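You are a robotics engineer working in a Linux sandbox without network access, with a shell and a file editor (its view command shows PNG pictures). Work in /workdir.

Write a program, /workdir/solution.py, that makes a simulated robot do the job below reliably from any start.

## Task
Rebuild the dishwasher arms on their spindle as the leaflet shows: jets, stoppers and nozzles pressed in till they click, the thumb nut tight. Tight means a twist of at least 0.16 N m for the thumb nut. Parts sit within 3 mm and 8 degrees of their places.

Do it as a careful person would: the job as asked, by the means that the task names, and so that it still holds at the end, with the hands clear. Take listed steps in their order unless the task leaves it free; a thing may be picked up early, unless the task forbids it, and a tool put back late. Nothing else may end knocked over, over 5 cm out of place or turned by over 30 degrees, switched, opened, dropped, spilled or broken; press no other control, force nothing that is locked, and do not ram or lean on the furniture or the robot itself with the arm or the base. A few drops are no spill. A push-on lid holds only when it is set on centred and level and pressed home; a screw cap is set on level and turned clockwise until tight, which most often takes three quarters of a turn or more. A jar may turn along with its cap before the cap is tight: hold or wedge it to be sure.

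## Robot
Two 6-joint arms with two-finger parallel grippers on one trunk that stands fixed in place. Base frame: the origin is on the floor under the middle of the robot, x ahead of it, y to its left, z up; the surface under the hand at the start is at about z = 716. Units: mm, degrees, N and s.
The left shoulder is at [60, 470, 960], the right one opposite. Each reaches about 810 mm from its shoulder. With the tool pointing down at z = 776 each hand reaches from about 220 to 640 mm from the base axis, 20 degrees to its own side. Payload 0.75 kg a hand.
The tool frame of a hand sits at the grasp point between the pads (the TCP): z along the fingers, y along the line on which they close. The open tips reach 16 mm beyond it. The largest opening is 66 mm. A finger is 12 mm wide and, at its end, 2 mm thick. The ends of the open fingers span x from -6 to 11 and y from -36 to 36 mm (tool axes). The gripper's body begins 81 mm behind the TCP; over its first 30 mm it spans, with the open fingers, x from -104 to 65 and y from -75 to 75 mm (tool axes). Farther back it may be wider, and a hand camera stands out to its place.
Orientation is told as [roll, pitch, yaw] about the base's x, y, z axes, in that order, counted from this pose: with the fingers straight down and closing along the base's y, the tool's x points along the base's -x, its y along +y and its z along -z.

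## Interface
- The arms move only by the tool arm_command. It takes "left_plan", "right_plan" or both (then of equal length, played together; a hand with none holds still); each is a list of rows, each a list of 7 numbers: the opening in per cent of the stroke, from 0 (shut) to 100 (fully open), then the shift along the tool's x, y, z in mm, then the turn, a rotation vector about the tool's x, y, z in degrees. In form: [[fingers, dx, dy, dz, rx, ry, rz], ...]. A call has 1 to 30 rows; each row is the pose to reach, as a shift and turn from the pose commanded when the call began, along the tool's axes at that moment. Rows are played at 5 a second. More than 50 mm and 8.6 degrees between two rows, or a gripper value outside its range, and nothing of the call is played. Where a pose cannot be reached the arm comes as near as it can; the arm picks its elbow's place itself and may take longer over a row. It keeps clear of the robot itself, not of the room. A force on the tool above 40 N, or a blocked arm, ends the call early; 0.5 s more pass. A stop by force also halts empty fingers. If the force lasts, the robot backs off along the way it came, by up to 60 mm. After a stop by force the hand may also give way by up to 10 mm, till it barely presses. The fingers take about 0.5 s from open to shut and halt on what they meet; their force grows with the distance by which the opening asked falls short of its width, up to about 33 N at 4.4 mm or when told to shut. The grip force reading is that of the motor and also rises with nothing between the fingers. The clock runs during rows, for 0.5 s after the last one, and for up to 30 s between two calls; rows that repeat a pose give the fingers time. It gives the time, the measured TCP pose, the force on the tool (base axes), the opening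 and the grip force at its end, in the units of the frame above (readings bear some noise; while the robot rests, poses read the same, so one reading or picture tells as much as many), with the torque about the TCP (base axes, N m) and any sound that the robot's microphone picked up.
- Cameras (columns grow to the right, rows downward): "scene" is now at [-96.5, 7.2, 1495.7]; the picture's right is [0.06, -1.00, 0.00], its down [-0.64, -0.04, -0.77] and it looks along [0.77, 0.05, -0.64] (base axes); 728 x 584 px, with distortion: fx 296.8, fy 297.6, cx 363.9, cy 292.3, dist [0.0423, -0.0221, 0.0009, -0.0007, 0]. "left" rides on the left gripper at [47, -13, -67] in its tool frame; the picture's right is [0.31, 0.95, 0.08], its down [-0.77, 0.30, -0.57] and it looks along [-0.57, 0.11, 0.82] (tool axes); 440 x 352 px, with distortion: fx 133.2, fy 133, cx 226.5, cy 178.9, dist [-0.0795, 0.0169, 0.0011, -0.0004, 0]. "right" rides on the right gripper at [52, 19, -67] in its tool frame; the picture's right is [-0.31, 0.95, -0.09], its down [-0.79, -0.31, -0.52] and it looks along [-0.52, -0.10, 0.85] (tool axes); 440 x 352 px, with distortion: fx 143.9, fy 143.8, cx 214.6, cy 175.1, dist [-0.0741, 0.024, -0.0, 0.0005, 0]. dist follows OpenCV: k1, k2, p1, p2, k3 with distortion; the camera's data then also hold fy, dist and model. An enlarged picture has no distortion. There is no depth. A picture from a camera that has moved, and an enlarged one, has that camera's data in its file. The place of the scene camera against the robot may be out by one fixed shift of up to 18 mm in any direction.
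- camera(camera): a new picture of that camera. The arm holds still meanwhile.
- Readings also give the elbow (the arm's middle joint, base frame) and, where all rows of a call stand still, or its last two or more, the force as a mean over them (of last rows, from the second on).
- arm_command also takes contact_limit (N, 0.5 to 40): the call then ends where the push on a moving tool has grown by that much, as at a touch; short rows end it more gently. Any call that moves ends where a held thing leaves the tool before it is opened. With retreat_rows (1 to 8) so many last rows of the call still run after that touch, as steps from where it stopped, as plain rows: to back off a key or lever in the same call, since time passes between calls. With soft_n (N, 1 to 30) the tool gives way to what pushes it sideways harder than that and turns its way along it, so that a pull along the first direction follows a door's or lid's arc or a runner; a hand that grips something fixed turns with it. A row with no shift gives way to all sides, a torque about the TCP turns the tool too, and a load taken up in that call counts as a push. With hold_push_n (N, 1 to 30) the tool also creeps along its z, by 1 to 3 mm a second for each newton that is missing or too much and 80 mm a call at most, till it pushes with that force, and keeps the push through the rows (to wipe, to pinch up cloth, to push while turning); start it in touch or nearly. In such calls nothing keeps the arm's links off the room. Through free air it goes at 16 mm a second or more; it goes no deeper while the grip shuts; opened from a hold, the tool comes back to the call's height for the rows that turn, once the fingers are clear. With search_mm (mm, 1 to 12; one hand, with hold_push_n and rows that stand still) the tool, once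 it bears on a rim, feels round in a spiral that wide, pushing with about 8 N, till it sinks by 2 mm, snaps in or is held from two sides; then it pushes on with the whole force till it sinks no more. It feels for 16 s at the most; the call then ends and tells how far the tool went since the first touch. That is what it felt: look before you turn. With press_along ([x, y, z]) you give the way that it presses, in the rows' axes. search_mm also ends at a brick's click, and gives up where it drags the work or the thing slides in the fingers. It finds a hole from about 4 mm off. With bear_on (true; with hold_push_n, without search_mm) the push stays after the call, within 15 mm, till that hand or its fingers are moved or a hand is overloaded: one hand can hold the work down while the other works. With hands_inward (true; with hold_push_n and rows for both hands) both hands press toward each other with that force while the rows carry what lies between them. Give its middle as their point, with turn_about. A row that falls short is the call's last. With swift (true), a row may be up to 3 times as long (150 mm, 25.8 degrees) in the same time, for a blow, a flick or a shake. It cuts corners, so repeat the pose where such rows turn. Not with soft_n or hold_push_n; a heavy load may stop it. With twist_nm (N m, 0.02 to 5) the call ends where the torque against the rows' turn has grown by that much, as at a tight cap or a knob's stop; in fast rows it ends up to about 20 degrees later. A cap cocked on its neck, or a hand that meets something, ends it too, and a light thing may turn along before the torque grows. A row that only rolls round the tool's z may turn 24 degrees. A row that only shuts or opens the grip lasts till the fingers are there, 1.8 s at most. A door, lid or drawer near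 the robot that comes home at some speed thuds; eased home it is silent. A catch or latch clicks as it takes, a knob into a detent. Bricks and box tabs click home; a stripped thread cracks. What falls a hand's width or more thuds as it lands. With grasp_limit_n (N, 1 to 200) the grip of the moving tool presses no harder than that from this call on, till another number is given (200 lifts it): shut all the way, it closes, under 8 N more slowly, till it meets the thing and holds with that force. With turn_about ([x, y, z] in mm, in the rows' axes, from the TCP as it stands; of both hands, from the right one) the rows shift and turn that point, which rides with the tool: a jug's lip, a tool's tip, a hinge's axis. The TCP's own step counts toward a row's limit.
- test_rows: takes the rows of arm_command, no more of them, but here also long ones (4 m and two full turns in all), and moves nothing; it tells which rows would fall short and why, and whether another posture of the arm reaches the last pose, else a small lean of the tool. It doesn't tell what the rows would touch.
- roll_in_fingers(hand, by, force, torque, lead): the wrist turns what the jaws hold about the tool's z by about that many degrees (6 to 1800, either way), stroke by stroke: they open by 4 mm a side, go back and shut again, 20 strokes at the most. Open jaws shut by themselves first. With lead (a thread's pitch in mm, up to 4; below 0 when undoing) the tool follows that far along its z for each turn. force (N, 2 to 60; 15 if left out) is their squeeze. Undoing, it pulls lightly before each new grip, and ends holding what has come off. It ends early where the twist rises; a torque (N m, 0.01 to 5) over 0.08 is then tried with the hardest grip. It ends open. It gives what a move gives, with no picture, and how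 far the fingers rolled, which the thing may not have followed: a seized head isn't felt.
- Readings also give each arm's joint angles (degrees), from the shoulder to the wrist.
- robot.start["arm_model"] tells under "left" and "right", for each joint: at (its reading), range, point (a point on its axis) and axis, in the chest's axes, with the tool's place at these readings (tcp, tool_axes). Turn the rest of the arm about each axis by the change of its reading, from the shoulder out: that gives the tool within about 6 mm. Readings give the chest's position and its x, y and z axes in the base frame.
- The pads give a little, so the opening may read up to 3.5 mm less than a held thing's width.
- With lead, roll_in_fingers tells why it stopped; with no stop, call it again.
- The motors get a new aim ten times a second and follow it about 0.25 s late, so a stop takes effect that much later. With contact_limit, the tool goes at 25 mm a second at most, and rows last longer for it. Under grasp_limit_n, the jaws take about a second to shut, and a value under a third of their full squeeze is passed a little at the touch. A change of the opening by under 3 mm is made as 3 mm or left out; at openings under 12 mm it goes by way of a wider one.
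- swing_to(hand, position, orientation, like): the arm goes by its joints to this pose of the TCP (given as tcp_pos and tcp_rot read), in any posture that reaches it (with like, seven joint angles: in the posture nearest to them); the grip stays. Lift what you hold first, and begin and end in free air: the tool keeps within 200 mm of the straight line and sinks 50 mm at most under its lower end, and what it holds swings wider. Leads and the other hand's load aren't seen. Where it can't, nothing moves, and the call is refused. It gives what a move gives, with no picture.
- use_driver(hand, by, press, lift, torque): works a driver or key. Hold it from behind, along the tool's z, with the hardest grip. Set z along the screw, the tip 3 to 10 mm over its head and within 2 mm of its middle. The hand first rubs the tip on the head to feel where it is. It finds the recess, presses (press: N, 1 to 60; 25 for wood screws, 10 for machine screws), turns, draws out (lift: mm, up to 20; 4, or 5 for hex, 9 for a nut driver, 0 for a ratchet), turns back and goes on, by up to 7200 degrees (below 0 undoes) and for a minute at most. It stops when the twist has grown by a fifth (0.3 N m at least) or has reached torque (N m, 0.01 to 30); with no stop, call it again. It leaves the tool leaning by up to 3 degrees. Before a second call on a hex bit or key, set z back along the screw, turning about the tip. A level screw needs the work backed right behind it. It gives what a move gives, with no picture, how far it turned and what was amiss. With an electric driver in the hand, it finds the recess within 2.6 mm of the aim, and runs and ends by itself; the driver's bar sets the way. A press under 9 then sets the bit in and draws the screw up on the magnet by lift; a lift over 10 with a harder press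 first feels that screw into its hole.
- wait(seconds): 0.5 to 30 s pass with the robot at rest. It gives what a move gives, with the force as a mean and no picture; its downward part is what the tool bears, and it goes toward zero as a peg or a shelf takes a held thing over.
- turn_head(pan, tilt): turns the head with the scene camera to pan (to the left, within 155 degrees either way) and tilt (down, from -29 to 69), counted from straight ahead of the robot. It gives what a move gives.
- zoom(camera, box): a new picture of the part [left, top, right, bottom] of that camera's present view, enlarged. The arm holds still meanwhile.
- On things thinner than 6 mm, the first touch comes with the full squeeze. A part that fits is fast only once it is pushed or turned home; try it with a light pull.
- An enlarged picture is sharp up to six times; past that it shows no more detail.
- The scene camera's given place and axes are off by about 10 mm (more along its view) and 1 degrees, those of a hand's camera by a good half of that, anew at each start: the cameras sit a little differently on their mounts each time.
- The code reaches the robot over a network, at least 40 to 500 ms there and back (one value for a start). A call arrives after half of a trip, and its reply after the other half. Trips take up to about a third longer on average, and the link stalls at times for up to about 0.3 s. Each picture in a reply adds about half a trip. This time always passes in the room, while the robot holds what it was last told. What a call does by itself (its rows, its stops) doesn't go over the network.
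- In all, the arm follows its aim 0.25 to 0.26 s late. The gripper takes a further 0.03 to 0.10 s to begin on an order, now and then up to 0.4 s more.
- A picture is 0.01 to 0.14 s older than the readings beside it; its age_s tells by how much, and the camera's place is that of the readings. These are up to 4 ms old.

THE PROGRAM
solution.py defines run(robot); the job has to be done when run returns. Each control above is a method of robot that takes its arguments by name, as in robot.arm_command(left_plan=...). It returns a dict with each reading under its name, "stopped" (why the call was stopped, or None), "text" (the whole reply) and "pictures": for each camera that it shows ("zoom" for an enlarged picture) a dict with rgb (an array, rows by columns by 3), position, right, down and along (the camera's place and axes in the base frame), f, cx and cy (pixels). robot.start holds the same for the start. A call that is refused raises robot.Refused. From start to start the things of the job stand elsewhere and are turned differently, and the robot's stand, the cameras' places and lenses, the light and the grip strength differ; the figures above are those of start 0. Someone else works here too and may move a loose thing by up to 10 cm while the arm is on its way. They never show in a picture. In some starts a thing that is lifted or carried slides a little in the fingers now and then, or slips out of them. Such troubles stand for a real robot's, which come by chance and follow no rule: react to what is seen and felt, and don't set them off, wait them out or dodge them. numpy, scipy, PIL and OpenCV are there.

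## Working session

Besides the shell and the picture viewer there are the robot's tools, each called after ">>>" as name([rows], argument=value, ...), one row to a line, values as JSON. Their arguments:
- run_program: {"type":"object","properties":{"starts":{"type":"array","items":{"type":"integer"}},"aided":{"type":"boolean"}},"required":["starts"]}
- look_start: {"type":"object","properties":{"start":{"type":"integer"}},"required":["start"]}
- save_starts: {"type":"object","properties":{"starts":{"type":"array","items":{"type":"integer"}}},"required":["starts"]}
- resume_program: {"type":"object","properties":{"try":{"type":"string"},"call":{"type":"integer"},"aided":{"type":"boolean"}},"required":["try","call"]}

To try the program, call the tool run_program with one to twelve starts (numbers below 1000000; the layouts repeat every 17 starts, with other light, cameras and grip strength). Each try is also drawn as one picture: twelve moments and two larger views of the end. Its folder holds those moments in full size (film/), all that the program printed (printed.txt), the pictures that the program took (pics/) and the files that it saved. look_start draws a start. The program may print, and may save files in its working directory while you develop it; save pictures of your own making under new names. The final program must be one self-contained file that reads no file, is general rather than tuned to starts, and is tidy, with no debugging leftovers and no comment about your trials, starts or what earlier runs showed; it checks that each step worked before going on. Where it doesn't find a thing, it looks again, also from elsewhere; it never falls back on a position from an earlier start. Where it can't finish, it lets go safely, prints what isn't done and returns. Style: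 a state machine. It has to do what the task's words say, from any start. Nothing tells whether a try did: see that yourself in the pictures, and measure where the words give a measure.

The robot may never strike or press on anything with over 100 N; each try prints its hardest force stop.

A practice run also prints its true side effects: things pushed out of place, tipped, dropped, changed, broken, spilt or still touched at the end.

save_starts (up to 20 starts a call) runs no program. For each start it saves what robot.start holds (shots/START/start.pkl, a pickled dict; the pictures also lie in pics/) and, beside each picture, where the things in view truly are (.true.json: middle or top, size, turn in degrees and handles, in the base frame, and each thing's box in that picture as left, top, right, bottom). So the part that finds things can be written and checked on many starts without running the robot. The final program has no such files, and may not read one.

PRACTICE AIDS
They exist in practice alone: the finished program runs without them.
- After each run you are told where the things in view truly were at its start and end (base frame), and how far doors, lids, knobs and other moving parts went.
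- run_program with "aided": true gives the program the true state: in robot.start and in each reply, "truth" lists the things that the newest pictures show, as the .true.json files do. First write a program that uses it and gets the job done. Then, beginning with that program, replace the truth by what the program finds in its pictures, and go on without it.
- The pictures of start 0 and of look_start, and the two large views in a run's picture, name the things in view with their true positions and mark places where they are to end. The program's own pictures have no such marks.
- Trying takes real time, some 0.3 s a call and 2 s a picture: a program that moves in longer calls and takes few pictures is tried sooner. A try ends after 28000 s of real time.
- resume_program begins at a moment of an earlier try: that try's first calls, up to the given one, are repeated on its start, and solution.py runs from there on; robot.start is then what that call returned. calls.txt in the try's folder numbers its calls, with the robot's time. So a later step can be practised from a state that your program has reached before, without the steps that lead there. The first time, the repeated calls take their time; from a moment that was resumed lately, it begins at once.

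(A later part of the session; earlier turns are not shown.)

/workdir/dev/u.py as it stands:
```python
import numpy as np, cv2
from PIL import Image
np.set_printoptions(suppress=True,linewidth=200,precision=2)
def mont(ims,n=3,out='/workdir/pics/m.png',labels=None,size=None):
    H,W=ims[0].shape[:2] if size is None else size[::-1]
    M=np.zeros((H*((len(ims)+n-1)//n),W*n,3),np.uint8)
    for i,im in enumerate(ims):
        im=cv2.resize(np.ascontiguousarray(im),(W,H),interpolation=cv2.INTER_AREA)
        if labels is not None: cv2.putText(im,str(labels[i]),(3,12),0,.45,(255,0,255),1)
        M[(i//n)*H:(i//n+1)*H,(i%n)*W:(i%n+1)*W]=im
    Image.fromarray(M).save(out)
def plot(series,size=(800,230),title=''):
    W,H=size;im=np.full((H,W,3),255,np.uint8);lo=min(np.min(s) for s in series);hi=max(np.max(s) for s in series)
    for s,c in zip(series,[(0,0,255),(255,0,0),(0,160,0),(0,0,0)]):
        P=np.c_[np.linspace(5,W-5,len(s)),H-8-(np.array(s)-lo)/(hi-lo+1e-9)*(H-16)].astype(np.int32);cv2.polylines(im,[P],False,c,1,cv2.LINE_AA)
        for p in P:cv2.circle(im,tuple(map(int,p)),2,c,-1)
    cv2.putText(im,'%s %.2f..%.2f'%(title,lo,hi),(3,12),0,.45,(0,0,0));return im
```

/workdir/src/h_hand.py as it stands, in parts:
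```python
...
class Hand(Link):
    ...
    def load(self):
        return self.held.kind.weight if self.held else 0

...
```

```bash
cd /workdir && cat src/i_plan.py; cat dev/debug.py; cat dev/ov dev/lg
```

```text
# ---------------------------------------------------------------- choosing grips and places

SPARE_OPENING = 11
BEARINGS = np.arange(-180, 180, 10) * DEG
NEAREST = 290                                           # nothing is set down nearer to the robot
SIDINGS = np.array([(320, -570, 0), (320, 370, 0)])     # out of the way of the work

Plan = namedtuple('Plan', 'cost hand hold goal', defaults=(np.inf, None, None, None))


def skin(sections, spacing, layers):
    """Points all over a shape that is given by its sections."""
    points = []
    for first, last in zip(sections, sections[1:]):
        for z, *spans in np.linspace(np.hstack(first), np.hstack(last), int((first[0] - last[0]) / layers) + 2):
            xs, ys = (np.linspace(low, high, int((high - low) / spacing) + 2) for low, high in (spans[:2], spans[2:]))
            points += itertools.product(xs, ys, [z])
    return np.array(points)


FINGER_SKIN = np.vstack([skin(BLADE, 10, 3), skin(KNUCKLE, 12, 12), skin(CARRIAGE, 12, 14)])
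BODY_SKIN = np.vstack([skin(part, 11, 16) for part in (RAIL, HAND_CAMERA, BRACKET)])


def gripper_skin(opening):
    finger = FINGER_SKIN + LEFT * opening / 2
    return np.vstack([finger, finger * (1, -1, 1), BODY_SKIN])


def thing_skin(kind):
    return np.vstack([*np.linspace(kind.corners * (0, 1, 1), kind.corners, 12), kind.corners * (1, .3, 1)])


class Relief:
    """The height of all that stands on the bench, but for one thing."""
    MARGINS = {2: np.inf, 6: 3, 14: .7}     # what it costs to come nearer than so many mm

    def __init__(self, bench, skip=None):
        self.heights = np.maximum(bench.clutter, patch(bench.deck()) * bench.deck()[:, 2].max())
        for thing in bench.known():
            for solid in thing.kind.bodies * (not thing.rides_on(skip)):
                corners = apply(thing.pose(), solid.corners)
                self.heights = np.maximum(self.heights, patch(corners) * corners[:, 2].max())
        for hand in bench.hands:
            if hand.anchor:
                points, tops = apply(hand.pose(), gripper_skin(hand.width)), np.zeros(CHART.shape[:2])
                np.maximum.at(tops, cells(points), points[:, 2])
                self.heights = np.maximum(self.heights, widened(tops, 8))
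        self.wider = {margin: widened(self.heights, margin) for margin in self.MARGINS}

    def sunk(self, points, margin):
        """How far each point lies under the highest thing within the margin."""
        return self.wider[margin][cells(points)] - points[:, 2]

    def crowding(self, pose, points):
        placed, headroom = apply(pose, points), np.clip(-points[:, 2] / 50, 0, 1)
        return next((cost for margin, cost in self.MARGINS.items() if (self.sunk(placed, margin) + margin * headroom > 0).any()), 0)

    def free_spot(self, *near):
        """A clear place for a small thing, as close as can be to all of these points."""
        spots = CHART[(CHART[..., 0] >= NEAREST) & (widened(self.heights, 50) == 0)]
        return spots[np.max([np.linalg.norm(spots - point, axis=1) for point in near], 0).argmin()]


def pinch_height(floor, lean):
    """How high leaning fingers pinch when their tips are just clear of a floor."""
    return floor + 1.3 + 5 * (abs(np.sin(lean)) + np.cos(lean))


def grips(kind, pose):
    """Tool poses that pinch a thing, in lists of those that hold it in the same way, each with its weakness."""
    ends = apply(pose, np.outer(kind.grip, UP))
    middle, floor = ends.mean(0), ends[:, 2].min() - kind.width / 2 * length(pose[:2, 2])
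    for lean in sorted(np.arange(-50, 51, 5) * DEG, key=abs):
        point = np.r_[middle[:2], max(pinch_height(floor, lean), middle[2] - 2)]
        if kind in ARMS:
            fingers, bar = gripper_skin(kind.width - 2), kind.solids[0]
            for bearing, rise in itertools.product(np.arange(-180, 180, 6) * DEG, (0, 3, 6, 10)):
                grip = pinching(point + UP * rise, yaw_of(pose) + bearing, lean)
                depth, overview = ends[1, 2] - point[2] - rise, apply(grip, EYE)[2] - ends[1, 2]
                if depth > 1.5 and overview > 28 and not (np.abs(apply(inverse(pose) @ grip, fingers)) < bar.high + 1.5).all(1).any():
                    yield rise ** 2 / 8 + (max(70 - overview, 0) / 15) ** 2, [grip]
        elif abs(pose[2, 2]) > .9:
            yield 0, [pinching(point, bearing, lean) for bearing in BEARINGS]
        else:
            for side in (0, np.pi):
                yield 0, [pinching(point, heading(pose[:3, 2]) + side, lean)]
                yield 3, [pinching(np.r_[kind.spot(pose)[:2], point[2]], heading(pose[:3, 2]) + side + np.pi / 2, lean)]


def axial_grip(kind, pose, bearing):
    """The tool's pose when it holds an upright thing on its own axis, to turn it."""
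    return pinching(pose[:3, 3] + UP * pinch_height(kind.grip[0], 0), bearing) @ frame(AHEAD * PINCH)


def axial_grips(kind, pose):
    return [(0, [axial_grip(kind, pose, bearing) for bearing in BEARINGS])] * int(pose[2, 2] > .9)


def strain(hand, pose, points, relief, weight=0.0, bends=(15, 118)):
    """How awkward it is for a hand to work at a pose; infinite where it can't."""
    raised = shifted(inverse(hand.parent.pose()) @ pose, UP * 45)
    spare = hand.spare_reach(shifted(pose, UP * 45))
    _, _, elbow, roll, bend, spin = (hand.chain.angles(raised) - hand.joint_errors(hand.terms)) / DEG
    shoulder = hand.angles_for(pose)[1] / DEG
    if spare < 21 or shoulder > -12 or elbow > 150 or abs(roll) > 80 or not bends[0] < bend < bends[1] or abs(spin) > 160:
        return np.inf
    stretch = (max(70 - spare, 0) / 20) ** 2 * (1 + weight)
    return relief.crowding(pose, points) + (lean_of(pose) / (20 * DEG)) ** 2 + (spin / 60) ** 2 + (roll / 40) ** 2 + stretch


def best_plan(hands, kind, start, choices, goals, relief):
    """The least awkward way for one of the hands to carry a thing to one of the goal poses in one of the grips."""
    best = Plan()
    for (weakness, alike), hand in itertools.product(choices, hands):
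        if (lean_of(alike[0]) / (20 * DEG)) ** 2 < best.cost:
            points = gripper_skin(kind.across(inverse(start) @ alike[0]) + SPARE_OPENING)
            costs = [weakness + strain(hand, grip, points, relief, kind.weight) for grip in alike]
            cost, hold = min(costs), inverse(start) @ alike[np.argmin(costs)]
            for goal in goals * int(cost < best.cost):
                total = cost + strain(hand, goal @ hold, points, relief, kind.weight)
                if total < best.cost:
                    best = Plan(total, hand, hold, goal)
    return best


def easiest(hands, goals, holds, opening, relief):
    """The least awkward way for one of the hands to have one of the holds on one of the goal poses."""
    points = gripper_skin(opening)
    plan = min((Plan(strain(hand, goal @ hold, points, relief), hand, hold, goal)
                for hand, goal, hold in itertools.product(hands, goals, holds)), key=lambda plan: plan.cost)
    if plan.cost == np.inf:
        raise Trouble('a place is out of reach')
    return plan


def spun(kind, pose):
    """The poses that look the same as this one."""
    return [frame(pose[:3, 3], turn(UP * angle) @ pose[:3, :3]) for angle in ((0, np.pi) if kind in ARMS else BEARINGS)]


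def righting(hands, kind, start, spot, relief):
    """A plan that turns a fallen part a quarter toward upright or, failing that, takes it to a spot with room for that."""
    points, plans = gripper_skin(kind.width + SPARE_OPENING), []
    for (weakness, alike), hand in itertools.product(grips(kind, start), hands):
        grip = min(alike, key=lambda grip: strain(hand, grip, points, relief))
        quarters = [turn(grip[:3, 1] * side * 90 * DEG) @ start[:3, :3] for side in (-1, 1)] if start[2, 2] < -.7 else [np.eye(3)]
        for axes, lift, fault in [*((axes, lift, lift) for axes in quarters for lift in (0, 6)), (start[:3, :3], 0, 100)]:
            goals = spun(kind, kind.resting(spot + UP * lift, axes))
            plans.append(best_plan([hand], kind, start, [(weakness + fault, [grip])], goals, relief))
    return min(plans, key=lambda plan: plan.cost)


def steps_along(*corners):
    """Poses in small steps along a way."""
    poses = [corners[0]]
    for first, last in zip(corners, corners[1:]):
        step = gap(last, first)
        poses += [nudged(first, step * share) for share in np.linspace(0, 1, int(length(step[:3]) / 35 + length(step[3:]) / (25 * DEG)) + 2)[1:]]
    return poses


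def ways(start, goal, relief):
    """A rack's ways from one pose to another, straight or by the near edge of the bench: the shortest and widest first."""
    options, step, points = [steps_along(start, goal)], gap(goal, start), thing_skin(RACK) + UP
    for share, turned in itertools.product((0, .2, .5, .8, 1), (0, .5, 1)):
        between = nudged(start, step * np.repeat((share, turned), 3))
        options.append(steps_along(start, shifted(between, AHEAD * (NEAREST - between[0, 3])), goal))
    return sorted(options, key=lambda way: sum(1 + min(relief.crowding(pose, points), 50) for pose in way))


def homeward(hands, start, home, holds, relief):
    """The hand, the hold and the way that get a rack to its home, or else nearest to it."""
    points, options = gripper_skin(RACK.width + SPARE_OPENING), []
    for goal in home, shifted(home, -AHEAD * 22), shifted(home, LEFT * np.copysign(22, home[1, 3] - start[1, 3])):
        for (rank, way), hand, hold in itertools.product(enumerate(ways(start, goal, relief)[:5]), hands, holds):
            costs = list(itertools.takewhile(np.isfinite, (strain(hand, pose @ hold, points, relief) for pose in way)))
            if len(costs) > 1:
                left = length(gap(way[len(costs) - 1], home) / MM_AND_DEGREES)
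                options.append((left / 5 + rank / 2 + max(costs), hand, hold, way[:len(costs)]))
    if not options:
        raise Trouble('the rack is out of reach')
    return min(options, key=lambda option: option[0])[1:]


def steadying(helper, rack, pose, relief):
    """The cost of the best grip that keeps a rack down, the stopper that it is on, and the tool's pose on that.

    The helper comes in flat, with its wrist bent upward, to leave room for the other gripper.
    """
    points, options = gripper_skin(STOPPER.width + SPARE_OPENING), [(np.inf, None, None)]
    anchors = [thing for thing in helper.bench.all_of(STOPPER) if thing.parent is rack]
    for anchor, skew, lean in itertools.product(anchors, (-15, 0, 15), (54, 60)):
        place = pose @ anchor.offset()
        grip = pinching(apply(place, UP * 19.5), heading(-anchor.local[0, 3] * pose[:3, 0]) + skew * DEG, lean * DEG)
        cost = strain(helper, grip, points, relief, bends=(-90, -22)) + abs(skew) / 15 + (60 - lean) / 2
        options.append((cost, anchor, inverse(place) @ grip))
    return min(options, key=lambda option: option[0])


def station_cost(hand, helper, rack, pose, plugs, relief):
    """How awkward it is for one hand to draw the plugs from a rack at this pose while the other steadies it."""
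    cost, points = relief.crowding(pose, thing_skin(RACK) + UP), gripper_skin(JET.width + SPARE_OPENING)
    for plug in plugs:
        cost += strain(hand, axial_grip(plug.kind, pose @ plug.local, hand.side * 40 * DEG), points, relief)
    return cost if cost == np.inf else cost + steadying(helper, rack, pose, relief)[0]


def stations(hand, helper, rack, plugs, relief):
    """Poses of a rack at which its plugs can be drawn, the best first."""
    poses = [flat(x, y, 0, (end + helper.side * skew) * DEG) for x in range(280, 381, 20) for y in range(-140, 141, 20)
             for end in (-90, 90) for skew in (0, 15, 30, 45)]
    costs = [station_cost(hand, helper, rack, pose, plugs, relief) for pose in poses]
    log('RES stations', np.sort(costs)[:3], np.isfinite(costs).sum())
    return [poses[index] for index in np.argsort(costs) if costs[index] < np.inf]



# ================= development only
import pickle as _pk, traceback as _tb, time as _time, io as _io, base64 as _b64, zlib as _zl
np.set_printoptions(suppress=True,linewidth=200,precision=2)
_T0=_time.time();_LOG=[];_REC=[];_SNAP={};_SPY=[None]
def log(*a):
    _LOG.append('[%d] '%len(_REC)+' '.join(str(x) for x in a))
def _state(hand):
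    r=_REC[-1][2];p=apply(hand.reading,UP*20)
    T=sorted([t for t in r.get('truth',[]) if t['size'][2]==22 and length((t['centre']-p)[:2])<125],key=lambda t:length((t['centre']-p)[:2]))
    if len(T)<2:return ''
    S=np.array([t['centre']+[t['tilt'],t['yaw']] for t in T],float)
    return np.r_[S[:,2]-S[:,2].min(),S[0,3],S[0,4],heading(S[1:,:2].mean(0)-S[0,:2])/DEG].astype(int)
def _strip(r):
    r=dict(r);r['pictures']={k:{a:b for a,b in v.items() if a!='rgb'} for k,v in (r.get('pictures') or {}).items()};return r
class _Spy:
    def __init__(s,robot): s._r=robot;s.start=robot.start;s.Refused=robot.Refused;_SPY[0]=s
    def __getattr__(s,n):
        def f(**kw):
            try:r=getattr(s._r,n)(**kw)
            except s.Refused as e:
                _REC.append((n,kw,str(e)));log('REFUSED',n,e);raise
            _REC.append((n,kw,_strip(r)))
            if n not in('zoom','camera','test_rows'):
                h=kw.get('hand') or ('left' if 'left_plan' in kw else 'right');rows=kw.get(h+'_plan')
                extra={k:v for k,v in r.items() if not any(w in k for w in('truth','allow','mean','tcp_','wrist_f','ft_t','gripper_','joint ang','elbow','chest','head pan','text','pictures','stopped','time_s','stops so'))}
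                log(n[:4],h[0],len(rows) if rows else '',np.round(rows[-1][:4]).astype(int) if rows else '',{k:np.round(np.array(v,float),2).tolist() for k,v in kw.items() if 'plan' not in k and k not in('hand','like')} or '','->',r.get(h+'_tcp_pos'),'F',np.round(r.get(h+'_wrist_force')).astype(int),'w',r.get(h+'_gripper_width'),r.get('stopped') or '',extra or '')
            return r
        return f
_absorb=View.absorb
def _abs(self,things,*a,**k):
    before=self.camera.pose();sc=_absorb(self,things,*a,**k)
    if sc:log('   see',' '.join('%s:%d'%(t.kind.name.split()[0][:4],100*v) for t,v in sc.items()),'cam',(gap(self.camera.pose(),before)/MM_AND_DEGREES).round(1))
    if '_HOOK' in globals():_HOOK(self,sc)
    return sc
View.absorb=_abs
def _dump(job):
    names={id(v):k for k,v in globals().items() if isinstance(v,Kind) or (isinstance(v,type) and k in('Job','Bench','Hand','Link','Thing','Belief','Chain','Seat','Plan','State','Worker','Lost'))}
    names.update({id(v):'FINGERS[%d]'%k for k,v in FINGERS.items()});names[id(_SPY[0])]='_SPY[0]'
    class P(_pk.Pickler):
        def persistent_id(s,o):
            if isinstance(o,np.ndarray) and o.dtype==np.uint8 and o.ndim==3:return 'np.zeros(%r,np.uint8)'%(o.shape,)
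            return names.get(id(o))
    f=_io.BytesIO();P(f).dump(job);return _zl.compress(f.getvalue())
def _load(data):
    class U(_pk.Unpickler):
        def persistent_load(s,k):return eval(k,globals())
    return U(_io.BytesIO(_zl.decompress(data))).load()
def _wrap(name):
    g=getattr(Job,name)
    def f(self):
        log('STATE',name,next((r['time_s'] for _,_,r in _REC[::-1] if not isinstance(r,str) and 'time_s' in r),0),'real',int(_time.time()-_T0))
        if '_HOOK' not in globals():_SNAP[len(_REC)]=_SNAP.get(len(_REC)) or _dump(self)
        return g(self)
    setattr(Job,name,f)
for _s in State:
    if hasattr(Job,_s.name.lower()):_wrap(_s.name.lower())
def _trouble(self,*a):
    Exception.__init__(self,*a);log('TROUBLE',*a)
Trouble.__init__=_trouble
_run=run
def run(robot):
    try:
        spy=_Spy(robot)
        if '_RESUME' in globals():
            r=robot.start;ks=[np.array(k) for k in(r.get('right_tcp_pos'),(r.get('pictures') or {}).get('zoom',{}).get('position')) if k is not None]
            job=_load(_b64.b64decode(_RESUME[min(_RESUME,key=lambda k:min(length(q-k) for q in ks))]));globals().get('_experiment',Job.run)(job)
        else:_run(spy)
    except Exception:
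        log(_tb.format_exc());print(_tb.format_exc()[-260:])
    if '_HOOK' not in globals():
        open('log.txt','w').write('\n'.join(_LOG)+'\n');_pk.dump((robot.start,_REC),open('rec.pkl','wb'));_pk.dump(_SNAP,open('snap.pkl','wb'))
#!/bin/bash
# ov RUN...: one-paragraph overview
for d in "$@"; do echo -n "$d: "; grep "${P:-TROUBLE\|Error\|pressed\|drawn\|twirl\|skew\|rack back\|REFUSED}" /workdir/runs/$d/log.txt | sed 's/  */ /g;s/\. / /g;s/\[ /[/g;s/\.0 / /g;s/RES //;s/\(\.[0-9][0-9]\)[0-9]*/\1/g;s/(the readings are.*//;s/; the commanded.*//;s/, / /g;s/pressed \([0-9]*\) \[[^]]*\]/P\1/;s/ snap//;s/TROUBLE the/T/;s/ is not where it should be/ lost/;s/arm stopped in row.*hand): the//;s/ on the tool passed its limit at 40 N//;s/^\[\([0-9]*\)\]/\1/' | cut -c1-${W:-70} | tr '\n' '|' | cut -c1-${L:-1100}; echo; done
#!/bin/bash
# lg RUN FROM TO [grep -v pattern]
awk -v a=$2 -v b=$3 '/^\[/{n=substr($1,2)+0} n>=a&&n<=b&&/^\[/' /workdir/runs/$1/log.txt | grep -v "${4:-NOTHING}" | sed 's/  */ /g;s/\[ /[/g;s/ \]/]/g;s/, / /g;s/fing:[0-9]* //g;s/arm_ //' | cut -c1-${W:-170}
```

```bash
cd /workdir && P='TROUBLE\|REFUSED\|fallen\|inspected\|drawn\|rack back\|STATE poke\|rubbed\|RES clear' L=1500 dev/ov 052_start13 052_start14 052_start9 052_start6; grep -n "328\|3[0-9][0-9] N" runs/052_start13/log.txt | grep -i "force\|stopped" | head
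```

```text
052_start13: 128 rubbed 0 [0.23 0.4 -4.57]|191 rubbed 0 [-0.52 0.32 -2.39]|238 clear 0 [320 -570 0.]|380 drawn after 11|412 T right  force on the tool passed its limit at 328 N |453 STATE poke 647.5 real 898|548 drawn after 12|596 T fingers did not get round the jet|612 fallen stopper [320.96 -93.56 15.86] [-0.01 0.01 1 ]|616 inspected ('stopper' array([327.08 -95.1  36.98]) array([0.01 0  -|659 T fingers did not get round the stopper|671 fallen stopper [299.38 -33.75 5.87] [0 0.01 1 ]|675 inspected ('stopper' array([299.53 -33.09 5.3 ]) array([0.01 0.01 |715 T stopper lost|727 fallen stopper [303.28 -89.36 5.88] [0 0.01 1 ]|759 inspected ('stopper' array([295.42 -89.81 10.76]) array([0.84 0.39|759 Tre is no room to work on the rack|769 fallen stopper [303.15 -89.34 5.86] [0 0.01 1 ]|773 inspected ('stopper' array([303.42 -90.33 4.95]) array([0. -0. 1.]|773 Tre is no room to work on the rack|783 Tre is no room to work on the rack|819 Tre is no room to work on the rack|827 fallen stopper [429.17 -208.49 7 ] [0.92 -0.14 0.37]|831 inspected ('stopper' array([437.06 -222.32 10.58]) array([0.41 0.9|831 Tre is no room to work on the rack|841 Tre is no room to work on the rack|849 fallen stopper [449.22 -217.06 7.24] [-0.7 0.6 0.38]|881 inspected None|881 Tre is no room to work on the rack|891 fallen stopper [429.23 -208.13 7.03] [0.92 -0.14 0.38]|895 inspected None|895 Tre is no room to work on the rack|905 Tre is no room to work on the rack|

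052_start14: 128 rubbed 0 [1.29 0.84 -2.37]|197 rubbed 0 [-0.35 0.33 -2.73]|246 clear 0 [320 -570 0.]|283 clear 0 [314 -626 0.]|303 T right  force on the tool passed its limit at 51 N |304 T right  force on the tool passed its limit at 45 N |305 T right  force on the tool passed its limit at 53 N |306 T right  force on the tool passed its limit at 55 N |307 T right  force on the tool passed its limit at 60 N |335 fallen nozzle [330.01 -613.62 7.18] [0.61 -0.79 -0.01]|339 inspected ('nozzle' array([334.6  -619.94 -0.76]) array([0  0.01 1|448 drawn after 8|526 drawn after 8|962 rack back [-3.9 0.4 -0 -0 0 -0.6]|1107 rubbed 540 [-1.75 0.37 -1.57]|1124 T spacer bush lost|1193 rubbed 585 [-1.96 -0.48 -1.7 ]|1208 T right  force on the tool passed its limit at 47 N |1209 T right  force |1210 T right  force |1211 T right  force on the tool passed its limit at 41 N |1212 T right  force on the tool passed its limit at 48 N |1223 T right  force on the tool passed its limit at 44 N |1224 T right  force on the tool passed its limit at 45 N |1225 T right  force on the tool passed its limit at 47 N |1226 T right  force on the tool passed its limit at 50 N |1227 T right  force on the tool passed its limit at 44 N |1238 T right  force |1239 T right  force on the tool passed its limit at 48 N |1240 T right  force on the tool passed its limit at 46 N |1241 T right  force on the tool passed its limit at 46 N |1242 T right  force on the tool passed its limit at 47 N |1281 T right  force on the tool passed its

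052_start9: 121 rubbed 0 [0.01 0.58 -3.62]|195 rubbed 0 [2.1 2.08 -1.79]|199 T wash arm is stuck on the spindle|243 rubbed 0 [1.37 0.23 -3.11]|291 clear 0 [302 -590 0.]|328 clear 0 [358 -610 0.]|474 drawn after 13|571 drawn after 8|1066 rack back [-4.1 -1.6 -0 0 -0 0.3]|1113 rubbed 0 [0.35 0.54 -3.83]|1171 rubbed 0 [0.79 -0.16 -4.09]|1246 T nozzle lost|1533 fallen nozzle [464.89 330.12 22.23] [0.01 0 -1 ]|1537 inspected None|1547 fallen nozzle [463.37 330.05 22.24] [0.01 -0 -1 ]|1551 inspected None|

052_start6: 148 rubbed 0 [-0.04 0.42 -5.95]|213 rubbed 0 [1.17 0.33 -6.39]|259 clear 0 [320 -570 0.]|296 clear 0 [360 -612 0.]|316 T right  force |445 drawn after 13|539 drawn after 11|918 T stopper lost|928 fallen stopper [322.47 21.49 10.97] [0.27 0.96 -0.02]|932 inspected ('stopper' array([322.63 20.98 10.15]) array([0.25 0.97 |1102 fallen stopper [151.02 -45.77 10.99] [0.67 0.74 0.01]|1107 inspected None|1111 fallen stopper [451.9 -23.33 11.12] [0.17 0.99 -0 ]|1118 inspected None|1124 fallen stopper [448.9 -2.57 7.29] [0.4 -0.84 0.36]|1131 inspected None|1192 fallen stopper [450.93 -2.83 7.44] [0.3 -0.88 0.37]|1199 inspected None|

682:[412] arm_ r 2 [43  0  0  0]  -> [496.0, -295.6, 840.2] F [-1  0 -7] w 28.5 stopped in row 1 (right hand): the force on the tool passed its limit at 328 N (the readings are from after the stop); the commanded pose is now the measured one 
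683:[412] TROUBLE the right arm stopped in row 1 (right hand): the force on the tool passed its limit at 328 N (the readings are from after the stop); the commanded pose is now the measured one
```

View /workdir/runs/052_start13/film.png

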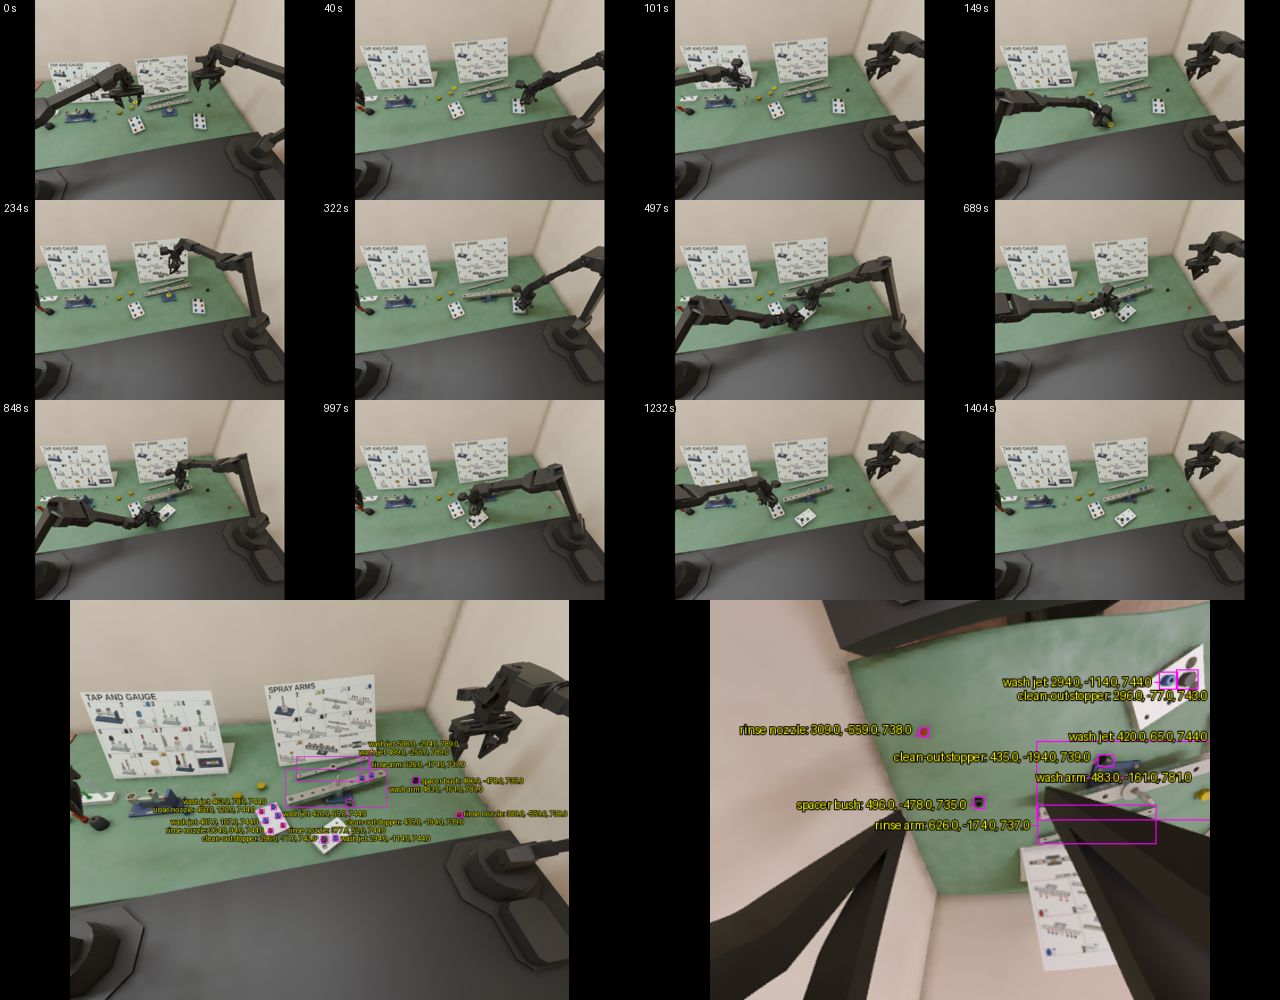

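```bash
cd /workdir && W=200 dev/lg 052_start13 394 420 'NOTHING'; cat dev/pr.py | head -30
```

```text
[394] r 1 [0 1 0 0] -> [480.4 -300.2 820.0] F [4 1 5] w 16.5 
[395] see spin:82 wash:96 rins:100 jet:106 cam [-0.3 0. 0.1 0. 0. 0.]
[395] centre 3.3 [-0.7 -0.5 2.]
[396] r 1 [0 0 0 1] -> [480.4 -300.3 819.3] F [2 1 6] w 16.5 
[397] see spin:84 wash:96 rins:100 jet:105 cam [0.1 0.1 0.1 0. -0. -0.]
[397] centre 2.0 [-0.2 -0.3 1.9]
[398] r 1 [0 0 0 1] -> [480.3 -300.3 818.3] F [4 0 6] w 16.5 
[399] see spin:90 wash:96 rins:100 jet:105 cam [-0. -0.1 -0. -0. 0. 0.]
[399] centre 0.7 [-0. -0.2 0.9]
[400] r 1 [0 0 0 1] -> [480.3 -300.3 817.4] F [3 1 5] w 16.5 
[401] see spin:81 wash:100 rins:100 jet:100 cam [0.1 0.1 -0. 0. -0. 0.]
[401] centre -0.6 [0.1 -0.2 -0.1]
[402] r 1 [0 0 0 1] -> [480.7 -300.2 815.6] F [2 1 6] w 16.5 
[403] see spin:86 wash:99 rins:100 jet:107 cam [0. 0. 0. 0. 0. 0.]
[403] centre -1.9 [0.3 -0.1 -1.9]
[403] STATE press 578.1 real 793
[404] r 1 [0 2 0 4] -> [478.6 -300.3 813.1] F [2 0 6] w 16.5 
[405] r 1 [0 0 -1 3] -> [477.6 -300.4 809.1] F [4 1 5] w 16.5 
[406] r 1 [0 0 -1 7] -> [478.4 -300.4 803.4] F [1 1 8] w 16.5 
[407] r 1 [0 1 -1 9] -> [480.6 -300.3 802.4] F [-4 -2 16] w 16.5 
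[408] see spin:80 wash:100 rins:100 jet:110 cam [0. -0.1 0.1 -0. 0. 0.]
[408] push 12 [-4.2 -2.1 16.4] [0.5 0.5 1.1] [-2.9 0.2] [1.9 -1.]
[409] r 1 [0 2 0 5] -> [481.6 -300.2 801.1] F [3 1 20] w 16.5 {'heard': 'snap'}
[410] see spin:81 wash:98 rins:100 jet:109 cam [-0.1 0.1 0.1 -0. 0. 0.1]
[410] push 16 [3.1 0.6 19.9] [0.4 0.5 -0.] [-3. 0.2] [2.1 -1.]
[410] RES pressed 16 -0.0 snap
[411] r 3 [0 -8 1 -19] -> [482.2 -300.3 801.1] F [12 5 5] w 16.5 
[412] r 2 [43 0 0 0] -> [496.0 -295.6 840.2] F [-1 0 -7] w 28.5 stopped in row 1 (right hand): the force on the tool passed its limit at 328 N (the readings are from after the stop); the commanded pos
[412] TROUBLE the right arm stopped in row 1 (right hand): the force on the tool passed its limit at 328 N (the readings are from after the stop); the commanded pose is now the measured one
[412] STATE recover 587.8 real 815
[413] wait r {'seconds': 1.0} -> [496.1 -295.6 840.7] F [-1 -1 -9] w 28.5 
[413] STATE free_hands 589.6 real 817
[414] r 15 [43 213 -84 -211] -> [314.9 -464.6 1035.6] F [8 2 6] w 28.5 
[415] swin r {'position': [313.84 -463.61 1028.31] 'orientation': [1.24 1.49 -3.85]} -> [313.7 -463.9 1028.8] F [1 -1 5] w 28.5 
[416] l 2 [0 -12 2 -2] -> [314.3 -75.1 757.4] F [-5 6 -4] w 21.5 
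[417] l 2 [51 0 0 0] -> [315.8 -74.4 757.1] F [-4 6 -3] w 33.4 
[418] l 6 [51 -88 3 -50] -> [321.9 -80.6 856.3] F [9 -14 -9] w 33.4 
[419] swin l {'position': [312.18 470.68 1082.39] 'orientation': [-2.12 0.19 0.56]} -> [315.4 470.2 1077.0] F [8 0 1] w 33.4 
[420] l 4 [51 -3 2 54] -> [315.4 470.6 1030.2] F [2 0 8] w 33.4 
# pr.py RUN...: true foot height (over the level seat) through each press
import pickle,re,sys,numpy as np
for run in sys.argv[1:]:
    st,rec=pickle.load(open('/workdir/runs/%s/rec.pkl'%run,'rb'));L=open('/workdir/runs/%s/log.txt'%run).read().split('\n')
    z0=st['truth'][0]['foot_top_z'][0] if 'rack' not in st['truth'][0]['name'] else 0;z0=min(t['foot_top_z'][0] for t in st['truth'])
    seq=[];nc=0;print(run)
    for l in L:
        m=re.match(r'\[(\d+)\] +(\w+) (.*)',l)
        if not m:continue
        n=int(m[1])
        if m[2]=='PLAN':kind=m[3].split()[0];x=int(re.search(r'\((-?\d+)',m[3])[1]);hd=m[3][m[3].rfind('(')+2:][:1]+m[3].split()[-1][:-1]
        if m[2]=='STATE' and m[3].startswith('insert'):seq=[];nc=0
        if m[2]=='centre':nc+=1;off=m[3][m[3].index('['):];o=np.array(off.strip('[]').split(),float);last=o if o[2]>-.3 or nc==1 else last
        if m[2]=='push':
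            r=rec[n-1][2];p=np.array(r['pictures']['zoom']['position'])+80*np.array(r['pictures']['zoom']['along'])
            T=min((t for t in r['truth'] if kind in t['name']),key=lambda t:np.linalg.norm(p-t['centre']),default=None);A=[t for t in r['truth'] if t['name']==('rinse arm' if kind=='nozzle' else 'wash arm')]
            seq.append('%s/%s'%(T and int(T['foot_top_z'][0]-z0-(89 if kind=='nozzle' else 51)),A and A[0]['tilt']))
        if 'pressed' in l and (kind=='nozzle' or len(sys.argv)<3 or 'snap' not in l or abs(x)>130):print(' ',n,kind[:3],x,hd,'c%d'%nc,last[:2],*seq[:3],seq[-1],'snap'*('snap' in l))
```

```bash
cd /workdir && grep -n "PLAN" runs/052_start13/log.txt | head; python3 - <<'E'
import pickle,numpy as np
st,rec=pickle.load(open('/workdir/runs/052_start13/rec.pkl','rb'))
for n in range(404,414):
    name,kw,r=rec[n-1]
    print(n,name,r.get('time_s'),r.get('right_tcp_pos'),r.get('right_tcp_rot'),r.get('right_gripper_width'),r.get('right_gripper_force'),r.get('right_ft_torque'),r.get('left_wrist_force'))
    for t in r.get('truth',[]):
        if t['name']=='wash arm' or (t['name']=='wash jet' and t['centre'][2]>770):print('    ',t['name'],t['centre'],t['tilt'],t['yaw'])
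print(rec[411][2]['text'])
print(rec[410][1],rec[411][1])
E
ls runs/052_start13; sed -n 405,415p runs/052_start13/calls.txt; grep -h "limit at [0-9][0-9][0-9] N\|limit at [6-9][0-9] N" runs/0[3-5]*/log.txt | grep -v TROUBLE | cut -c1-200
```

```text
96:[40] PLAN thrust washer (0, 0, 35) inf None
155:[79] PLAN thrust washer (0, 0, 35) 0.0 ('right', 0)
262:[146] PLAN wash arm (0, 0, 41) 11.7 ('right', 20)
365:[209] PLAN jet (135, 0, 10) 0.0 ('right', 0)
568:[335] PLAN jet (135, 0, 10) 0.0 ('right', 0)
808:[501] PLAN jet (95, 0, 10) 0.4 ('right', 5)
930:[583] PLAN jet (55, 0, 10) 1.2 ('right', 5)
404 arm_command 579.8 [478.6, -300.3, 813.1] [3.4, 1.0, 19.3] 16.5 30.9 [-0.04, 0.12, 0.07] [-0.3, -2.3, 20.0]
     wash arm [483.0, -162.0, 781.0] 0 -93.0
     wash jet [476.0, -298.0, 795.0] 2 -157.0
405 arm_command 580.7 [477.6, -300.4, 809.1] [3.3, 1.0, 19.3] 16.5 30.5 [-0.07, 0.4, 0.04] [0.6, -1.9, 19.9]
     wash arm [483.0, -162.0, 781.0] 0 -93.0
     wash jet [475.0, -298.0, 791.0] 2 -157.0
406 arm_command 581.8 [478.4, -300.4, 803.4] [3.3, 1.0, 19.3] 16.5 30.5 [-0.03, 0.42, -0.04] [0.7, -1.6, 19.8]
     wash arm [483.0, -162.0, 782.0] 3 -93.0
     wash jet [476.0, -297.0, 785.0] 2 -157.0
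407 arm_command 582.8 [480.6, -300.3, 802.4] [2.8, 0.4, 19.3] 16.5 30.9 [-0.08, 0.41, -0.02] [0.8, -3.5, 18.9]
     wash arm [482.0, -162.0, 782.0] 3 -92.0
     wash jet [478.0, -297.0, 784.0] 2 -157.0
408 zoom None None None None None None None
     wash arm [482.0, -162.0, 782.0] 3 -92.0
     wash jet [478.0, -297.0, 784.0] 2 -157.0
409 arm_command 584.5 [481.6, -300.2, 801.1] [2.9, 0.1, 19.3] 16.5 30.8 [-0.16, 0.46, 0.07] [0.9, -2.6, 19.5]
     wash arm [482.0, -162.0, 782.0] 3 -91.0
     wash jet [479.0, -297.0, 783.0] 3 -157.0
410 zoom None None None None None None None
     wash arm [482.0, -162.0, 782.0] 3 -91.0
     wash jet [479.0, -297.0, 783.0] 3 -157.0
411 arm_command 586.6 [482.2, -300.3, 801.1] [2.9, -0.1, 19.3] 16.5 30.1 [-0.03, 0.46, 0.03] [-0.6, -1.8, 20.4]
     wash arm [482.0, -162.0, 782.0] 3 -91.0
     wash jet [480.0, -297.0, 783.0] 3 -158.0
412 arm_command 587.8 [496.0, -295.6, 840.2] [2.4, -5.0, 20.8] 28.5 0.1 [0.19, -0.32, -0.02] [-1.4, -0.8, 4.1]
     wash arm [483.0, -162.0, 782.0] 1 -41.0
     wash jet [584.0, -251.0, 788.0] 1 -109.0
413 wait 589.6 [496.1, -295.6, 840.7] [2.4, -5.1, 20.8] 28.5 0.0 [0.21, -0.32, -0.01] [0.2, -1.1, 1.8]
     wash arm [483.0, -162.0, 781.0] 0 -42.0
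     wash jet [583.0, -252.0, 789.0] 0 -109.0
time_s: 587.8
left_tcp_pos: [313.1, -75.6, 757.5]
left_tcp_rot: [0.2, -58.0, -72.5]
left_wrist_force: [-1.4, -0.8, 4.1]
left_mean force: [0.66, -1.81, 20.89]
left_ft_torque: [0.42, 0.06, 0.03]
left_gripper_width: 21.5
left_gripper_force: 32.5
left_joint angles: [62.3, 49.1, 0.0, 96.8, -20.3, -24.8, 13.1]
left_elbow: [183.1, 235.0, 1112.0]
right_tcp_pos: [496.0, -295.6, 840.2]
right_tcp_rot: [2.4, -5.0, 20.8]
right_wrist_force: [-1.4, -0.4, -6.9]
right_mean force: [12.95, 4.3, 7.74]
right_ft_torque: [0.19, -0.32, -0.02]
right_gripper_width: 28.5
right_gripper_force: 0.1
right_joint angles: [20.8, 28.6, 0.0, 92.8, 3.0, 53.7, -1.9]
right_elbow: [242.9, -401.0, 1195.0]
right joints allow a turn about the tool's z of: [170.0, -170.0]
chest position: [-0.1, -0.1, 960.1]
chest axes: [[1.0, 0.0, 0.0001], [0.0, 1.0, 0.0], [-0.0001, 0.0, 1.0]]
head pan, tilt: [-12.1, 52.1]
stops so far: 1, the hardest at 328 N
stopped in row 1 (right hand): the force on the tool passed its limit at 328 N (the readings are from after the stop); the commanded pose is now the measured one
{'right_plan': [[0.0, -2.8028568402764904, 0.26749536594513756, -6.369437891162306, -0.04071564014678175, -0.8736084479418053, -0.07169928507376895], [0.0, -5.515775744983046, 0.5326901097722043, -12.786803379036428, -0.08028702403569077, -1.7472613242344481, -0.1436495561550512], [0.0, -8.13796024350421, 0.7956074598749865, -19.25081532738625, -0.11871224036976431, -2.6209577413298977, -0.21584720945162597]]} {'right_plan': [[43.18181818181818, 0.0, 0.0, 0.0, 0.0, 0.0, 0.0], [43.18181818181818, 0.0, 0.0, 0.0, 0.0, 0.0, 0.0]]}
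calls.txt
film
film.png
log.txt
pics
printed.txt
rec.pkl
snap.pkl
solution.py
405 580.7 s arm_command
406 581.8 s arm_command
407 582.8 s arm_command
408 583.1 s zoom
409 584.5 s arm_command
410 584.9 s zoom
411 586.6 s arm_command
412 587.8 s arm_command
413 589.6 s wait
414 593.5 s arm_command
415 594.5 s swing_to
[412] arm_ r 2 [43  0  0  0]  -> [496.0, -295.6, 840.2] F [-1  0 -7] w 28.5 stopped in row 1 (right hand): the force on the tool passed its limit at 328 N (the readings are from after the stop); the c
[307] arm_ r 3 [  0  -2 -30  11]  -> [295.5, -608.4, 823.5] F [ 0  2 -2] w 13.4 stopped in row 3 (right hand): the force on the tool passed its limit at 60 N (the readings are from after the stop); th
```

```bash
cd /workdir && grep -n "held" runs/052_start13/log.txt | sed -n 5,12p; W=150 dev/lg 052_start13 413 470 'see\|^\[[0-9]*\] [a-z_]* [rl] '; ls runs/052_start13/pics | wc -l; cat dev/pic.py; cat dev/rp.py | head -40
```

```text
291:[165]    held [ 5.66  0.04 20.08] [-0.33  0.01 -0.94]
311:[178]    held [ 5.91 -0.   19.76] [-0.33  0.01 -0.95]
389:[225]    held [ 1.94 -0.11 29.89] [ 0.  0. -1.]
437:[254]    held [ 0.19 -0.23 28.95] [ 0.    0.01 -1.  ]
460:[269]    held [-0.2   0.01 28.81] [ 0.03 -0.   -1.  ]
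498:[292]    held [ 0.63  0.12 30.  ] [ 0.08 -0.01 -1.  ]
592:[351]    held [ 0.51 -0.25 28.54] [ 0.02  0.01 -1.  ]
654:[393]    held [ 0.86 -0.12 28.45] [ 0.01  0.01 -1.  ]
[413] STATE free_hands 589.6 real 817
[421] STATE search 605.0 real 842
[428] STATE choose 605.0 real 858
[428] STATE align 605.0 real 858
[428] RES skew wash arm 43.7
[432] stage 42 [0.8 1.7 -2.7]
[434] stage 28 [0.8 0.6 -0.5]
[436] stage 17 [-0.3 0.8 -0.6]
[438] stage 9 [-0.1 0.3 0.2]
[440] stage 3 [0.1 -0.1 0.4]
[441] final [-0.2 -0.1 0.1]
[453] STATE choose 647.5 real 898
[453] STATE poke 647.5 real 898
[459] stage 42 [0.2 -1.2 -0.2]
[461] stage 28 [1.4 1.3 1.2]
[463] stage 17 [0.7 -0. 0.2]
[465] stage 9 [0.4 -0.2 0.3]
[467] stage 3 [-1.6 -1.9 -2.5]
668
from lib import *
# pic.py RUN n n ... [RUN n ...]: the latest zoom at or before each call
ims=[];lab=[]
for a in sys.argv[1:]:
    if '_' in a:st,rec,f=recpics('/workdir/runs/'+a);continue
    n=max(i for i in f if i<=int(a));ims.append(np.array(Image.open(f[n]).convert('RGB')));lab.append(n)
mont(ims,min(len(ims),3),labels=lab,size=(440,352) if len(ims)>2 else (660,528))
# rp.py RUN calls...: replays from the last snapshot and draws those pictures with the belief
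import os;os.environ['OPENBLAS_NUM_THREADS']='1'
import sys,pickle
from u import *
import lib
d='/workdir/runs/'+sys.argv[1];start,rec,files=lib.recpics(d);want=[min(i for i in files if i>=int(a)) for a in sys.argv[2:]]
snap=pickle.load(open(d+'/snap.pkl','rb'));n0=max(n for n in snap if n<min(want))
class End(BaseException):pass
class Mock:
    class Refused(Exception):pass
    i=n0
    def __getattr__(s,n):
        def f(**kw):
            if s.i>=len(rec) or s.i>=max(want):raise End()
            m,k,r=rec[s.i];s.i+=1
            if m!=n:print('diverged at',s.i,m,n);raise End()
            if isinstance(r,str):raise s.Refused(r)
            if n=='zoom':r['pictures']['zoom']['rgb']=np.array(Image.open(files[s.i]).convert('RGB'))
            if n=='camera':r['pictures']['scene']['rgb']=np.zeros((584,728,3),np.uint8)
            return r
        return f
m=Mock();m.start=start;ims={}
def hook(view,sc):
    if m.i in want:ims[m.i]=lib.drawv(view)
G={'_HOOK':hook};exec(compile(open(os.environ.get('SOL',d+'/solution.py')).read(),'solution.py','exec'),G)
G['_Spy'](m);G['_REC']+=rec[:n0];job=G['_load'](snap[n0])
try:G.get('_jobrun',G['Job'].run)(job)
except End:pass
open('/tmp/replay.txt','w').write('\n'.join(G['_LOG'])+'\n')
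os.system('rm -f /workdir/pics/m.png')
if ims:n=len(ims);mont(list(ims.values()),min(n,3),labels=list(ims),size=(660,528) if n<3 else (440,352))
```

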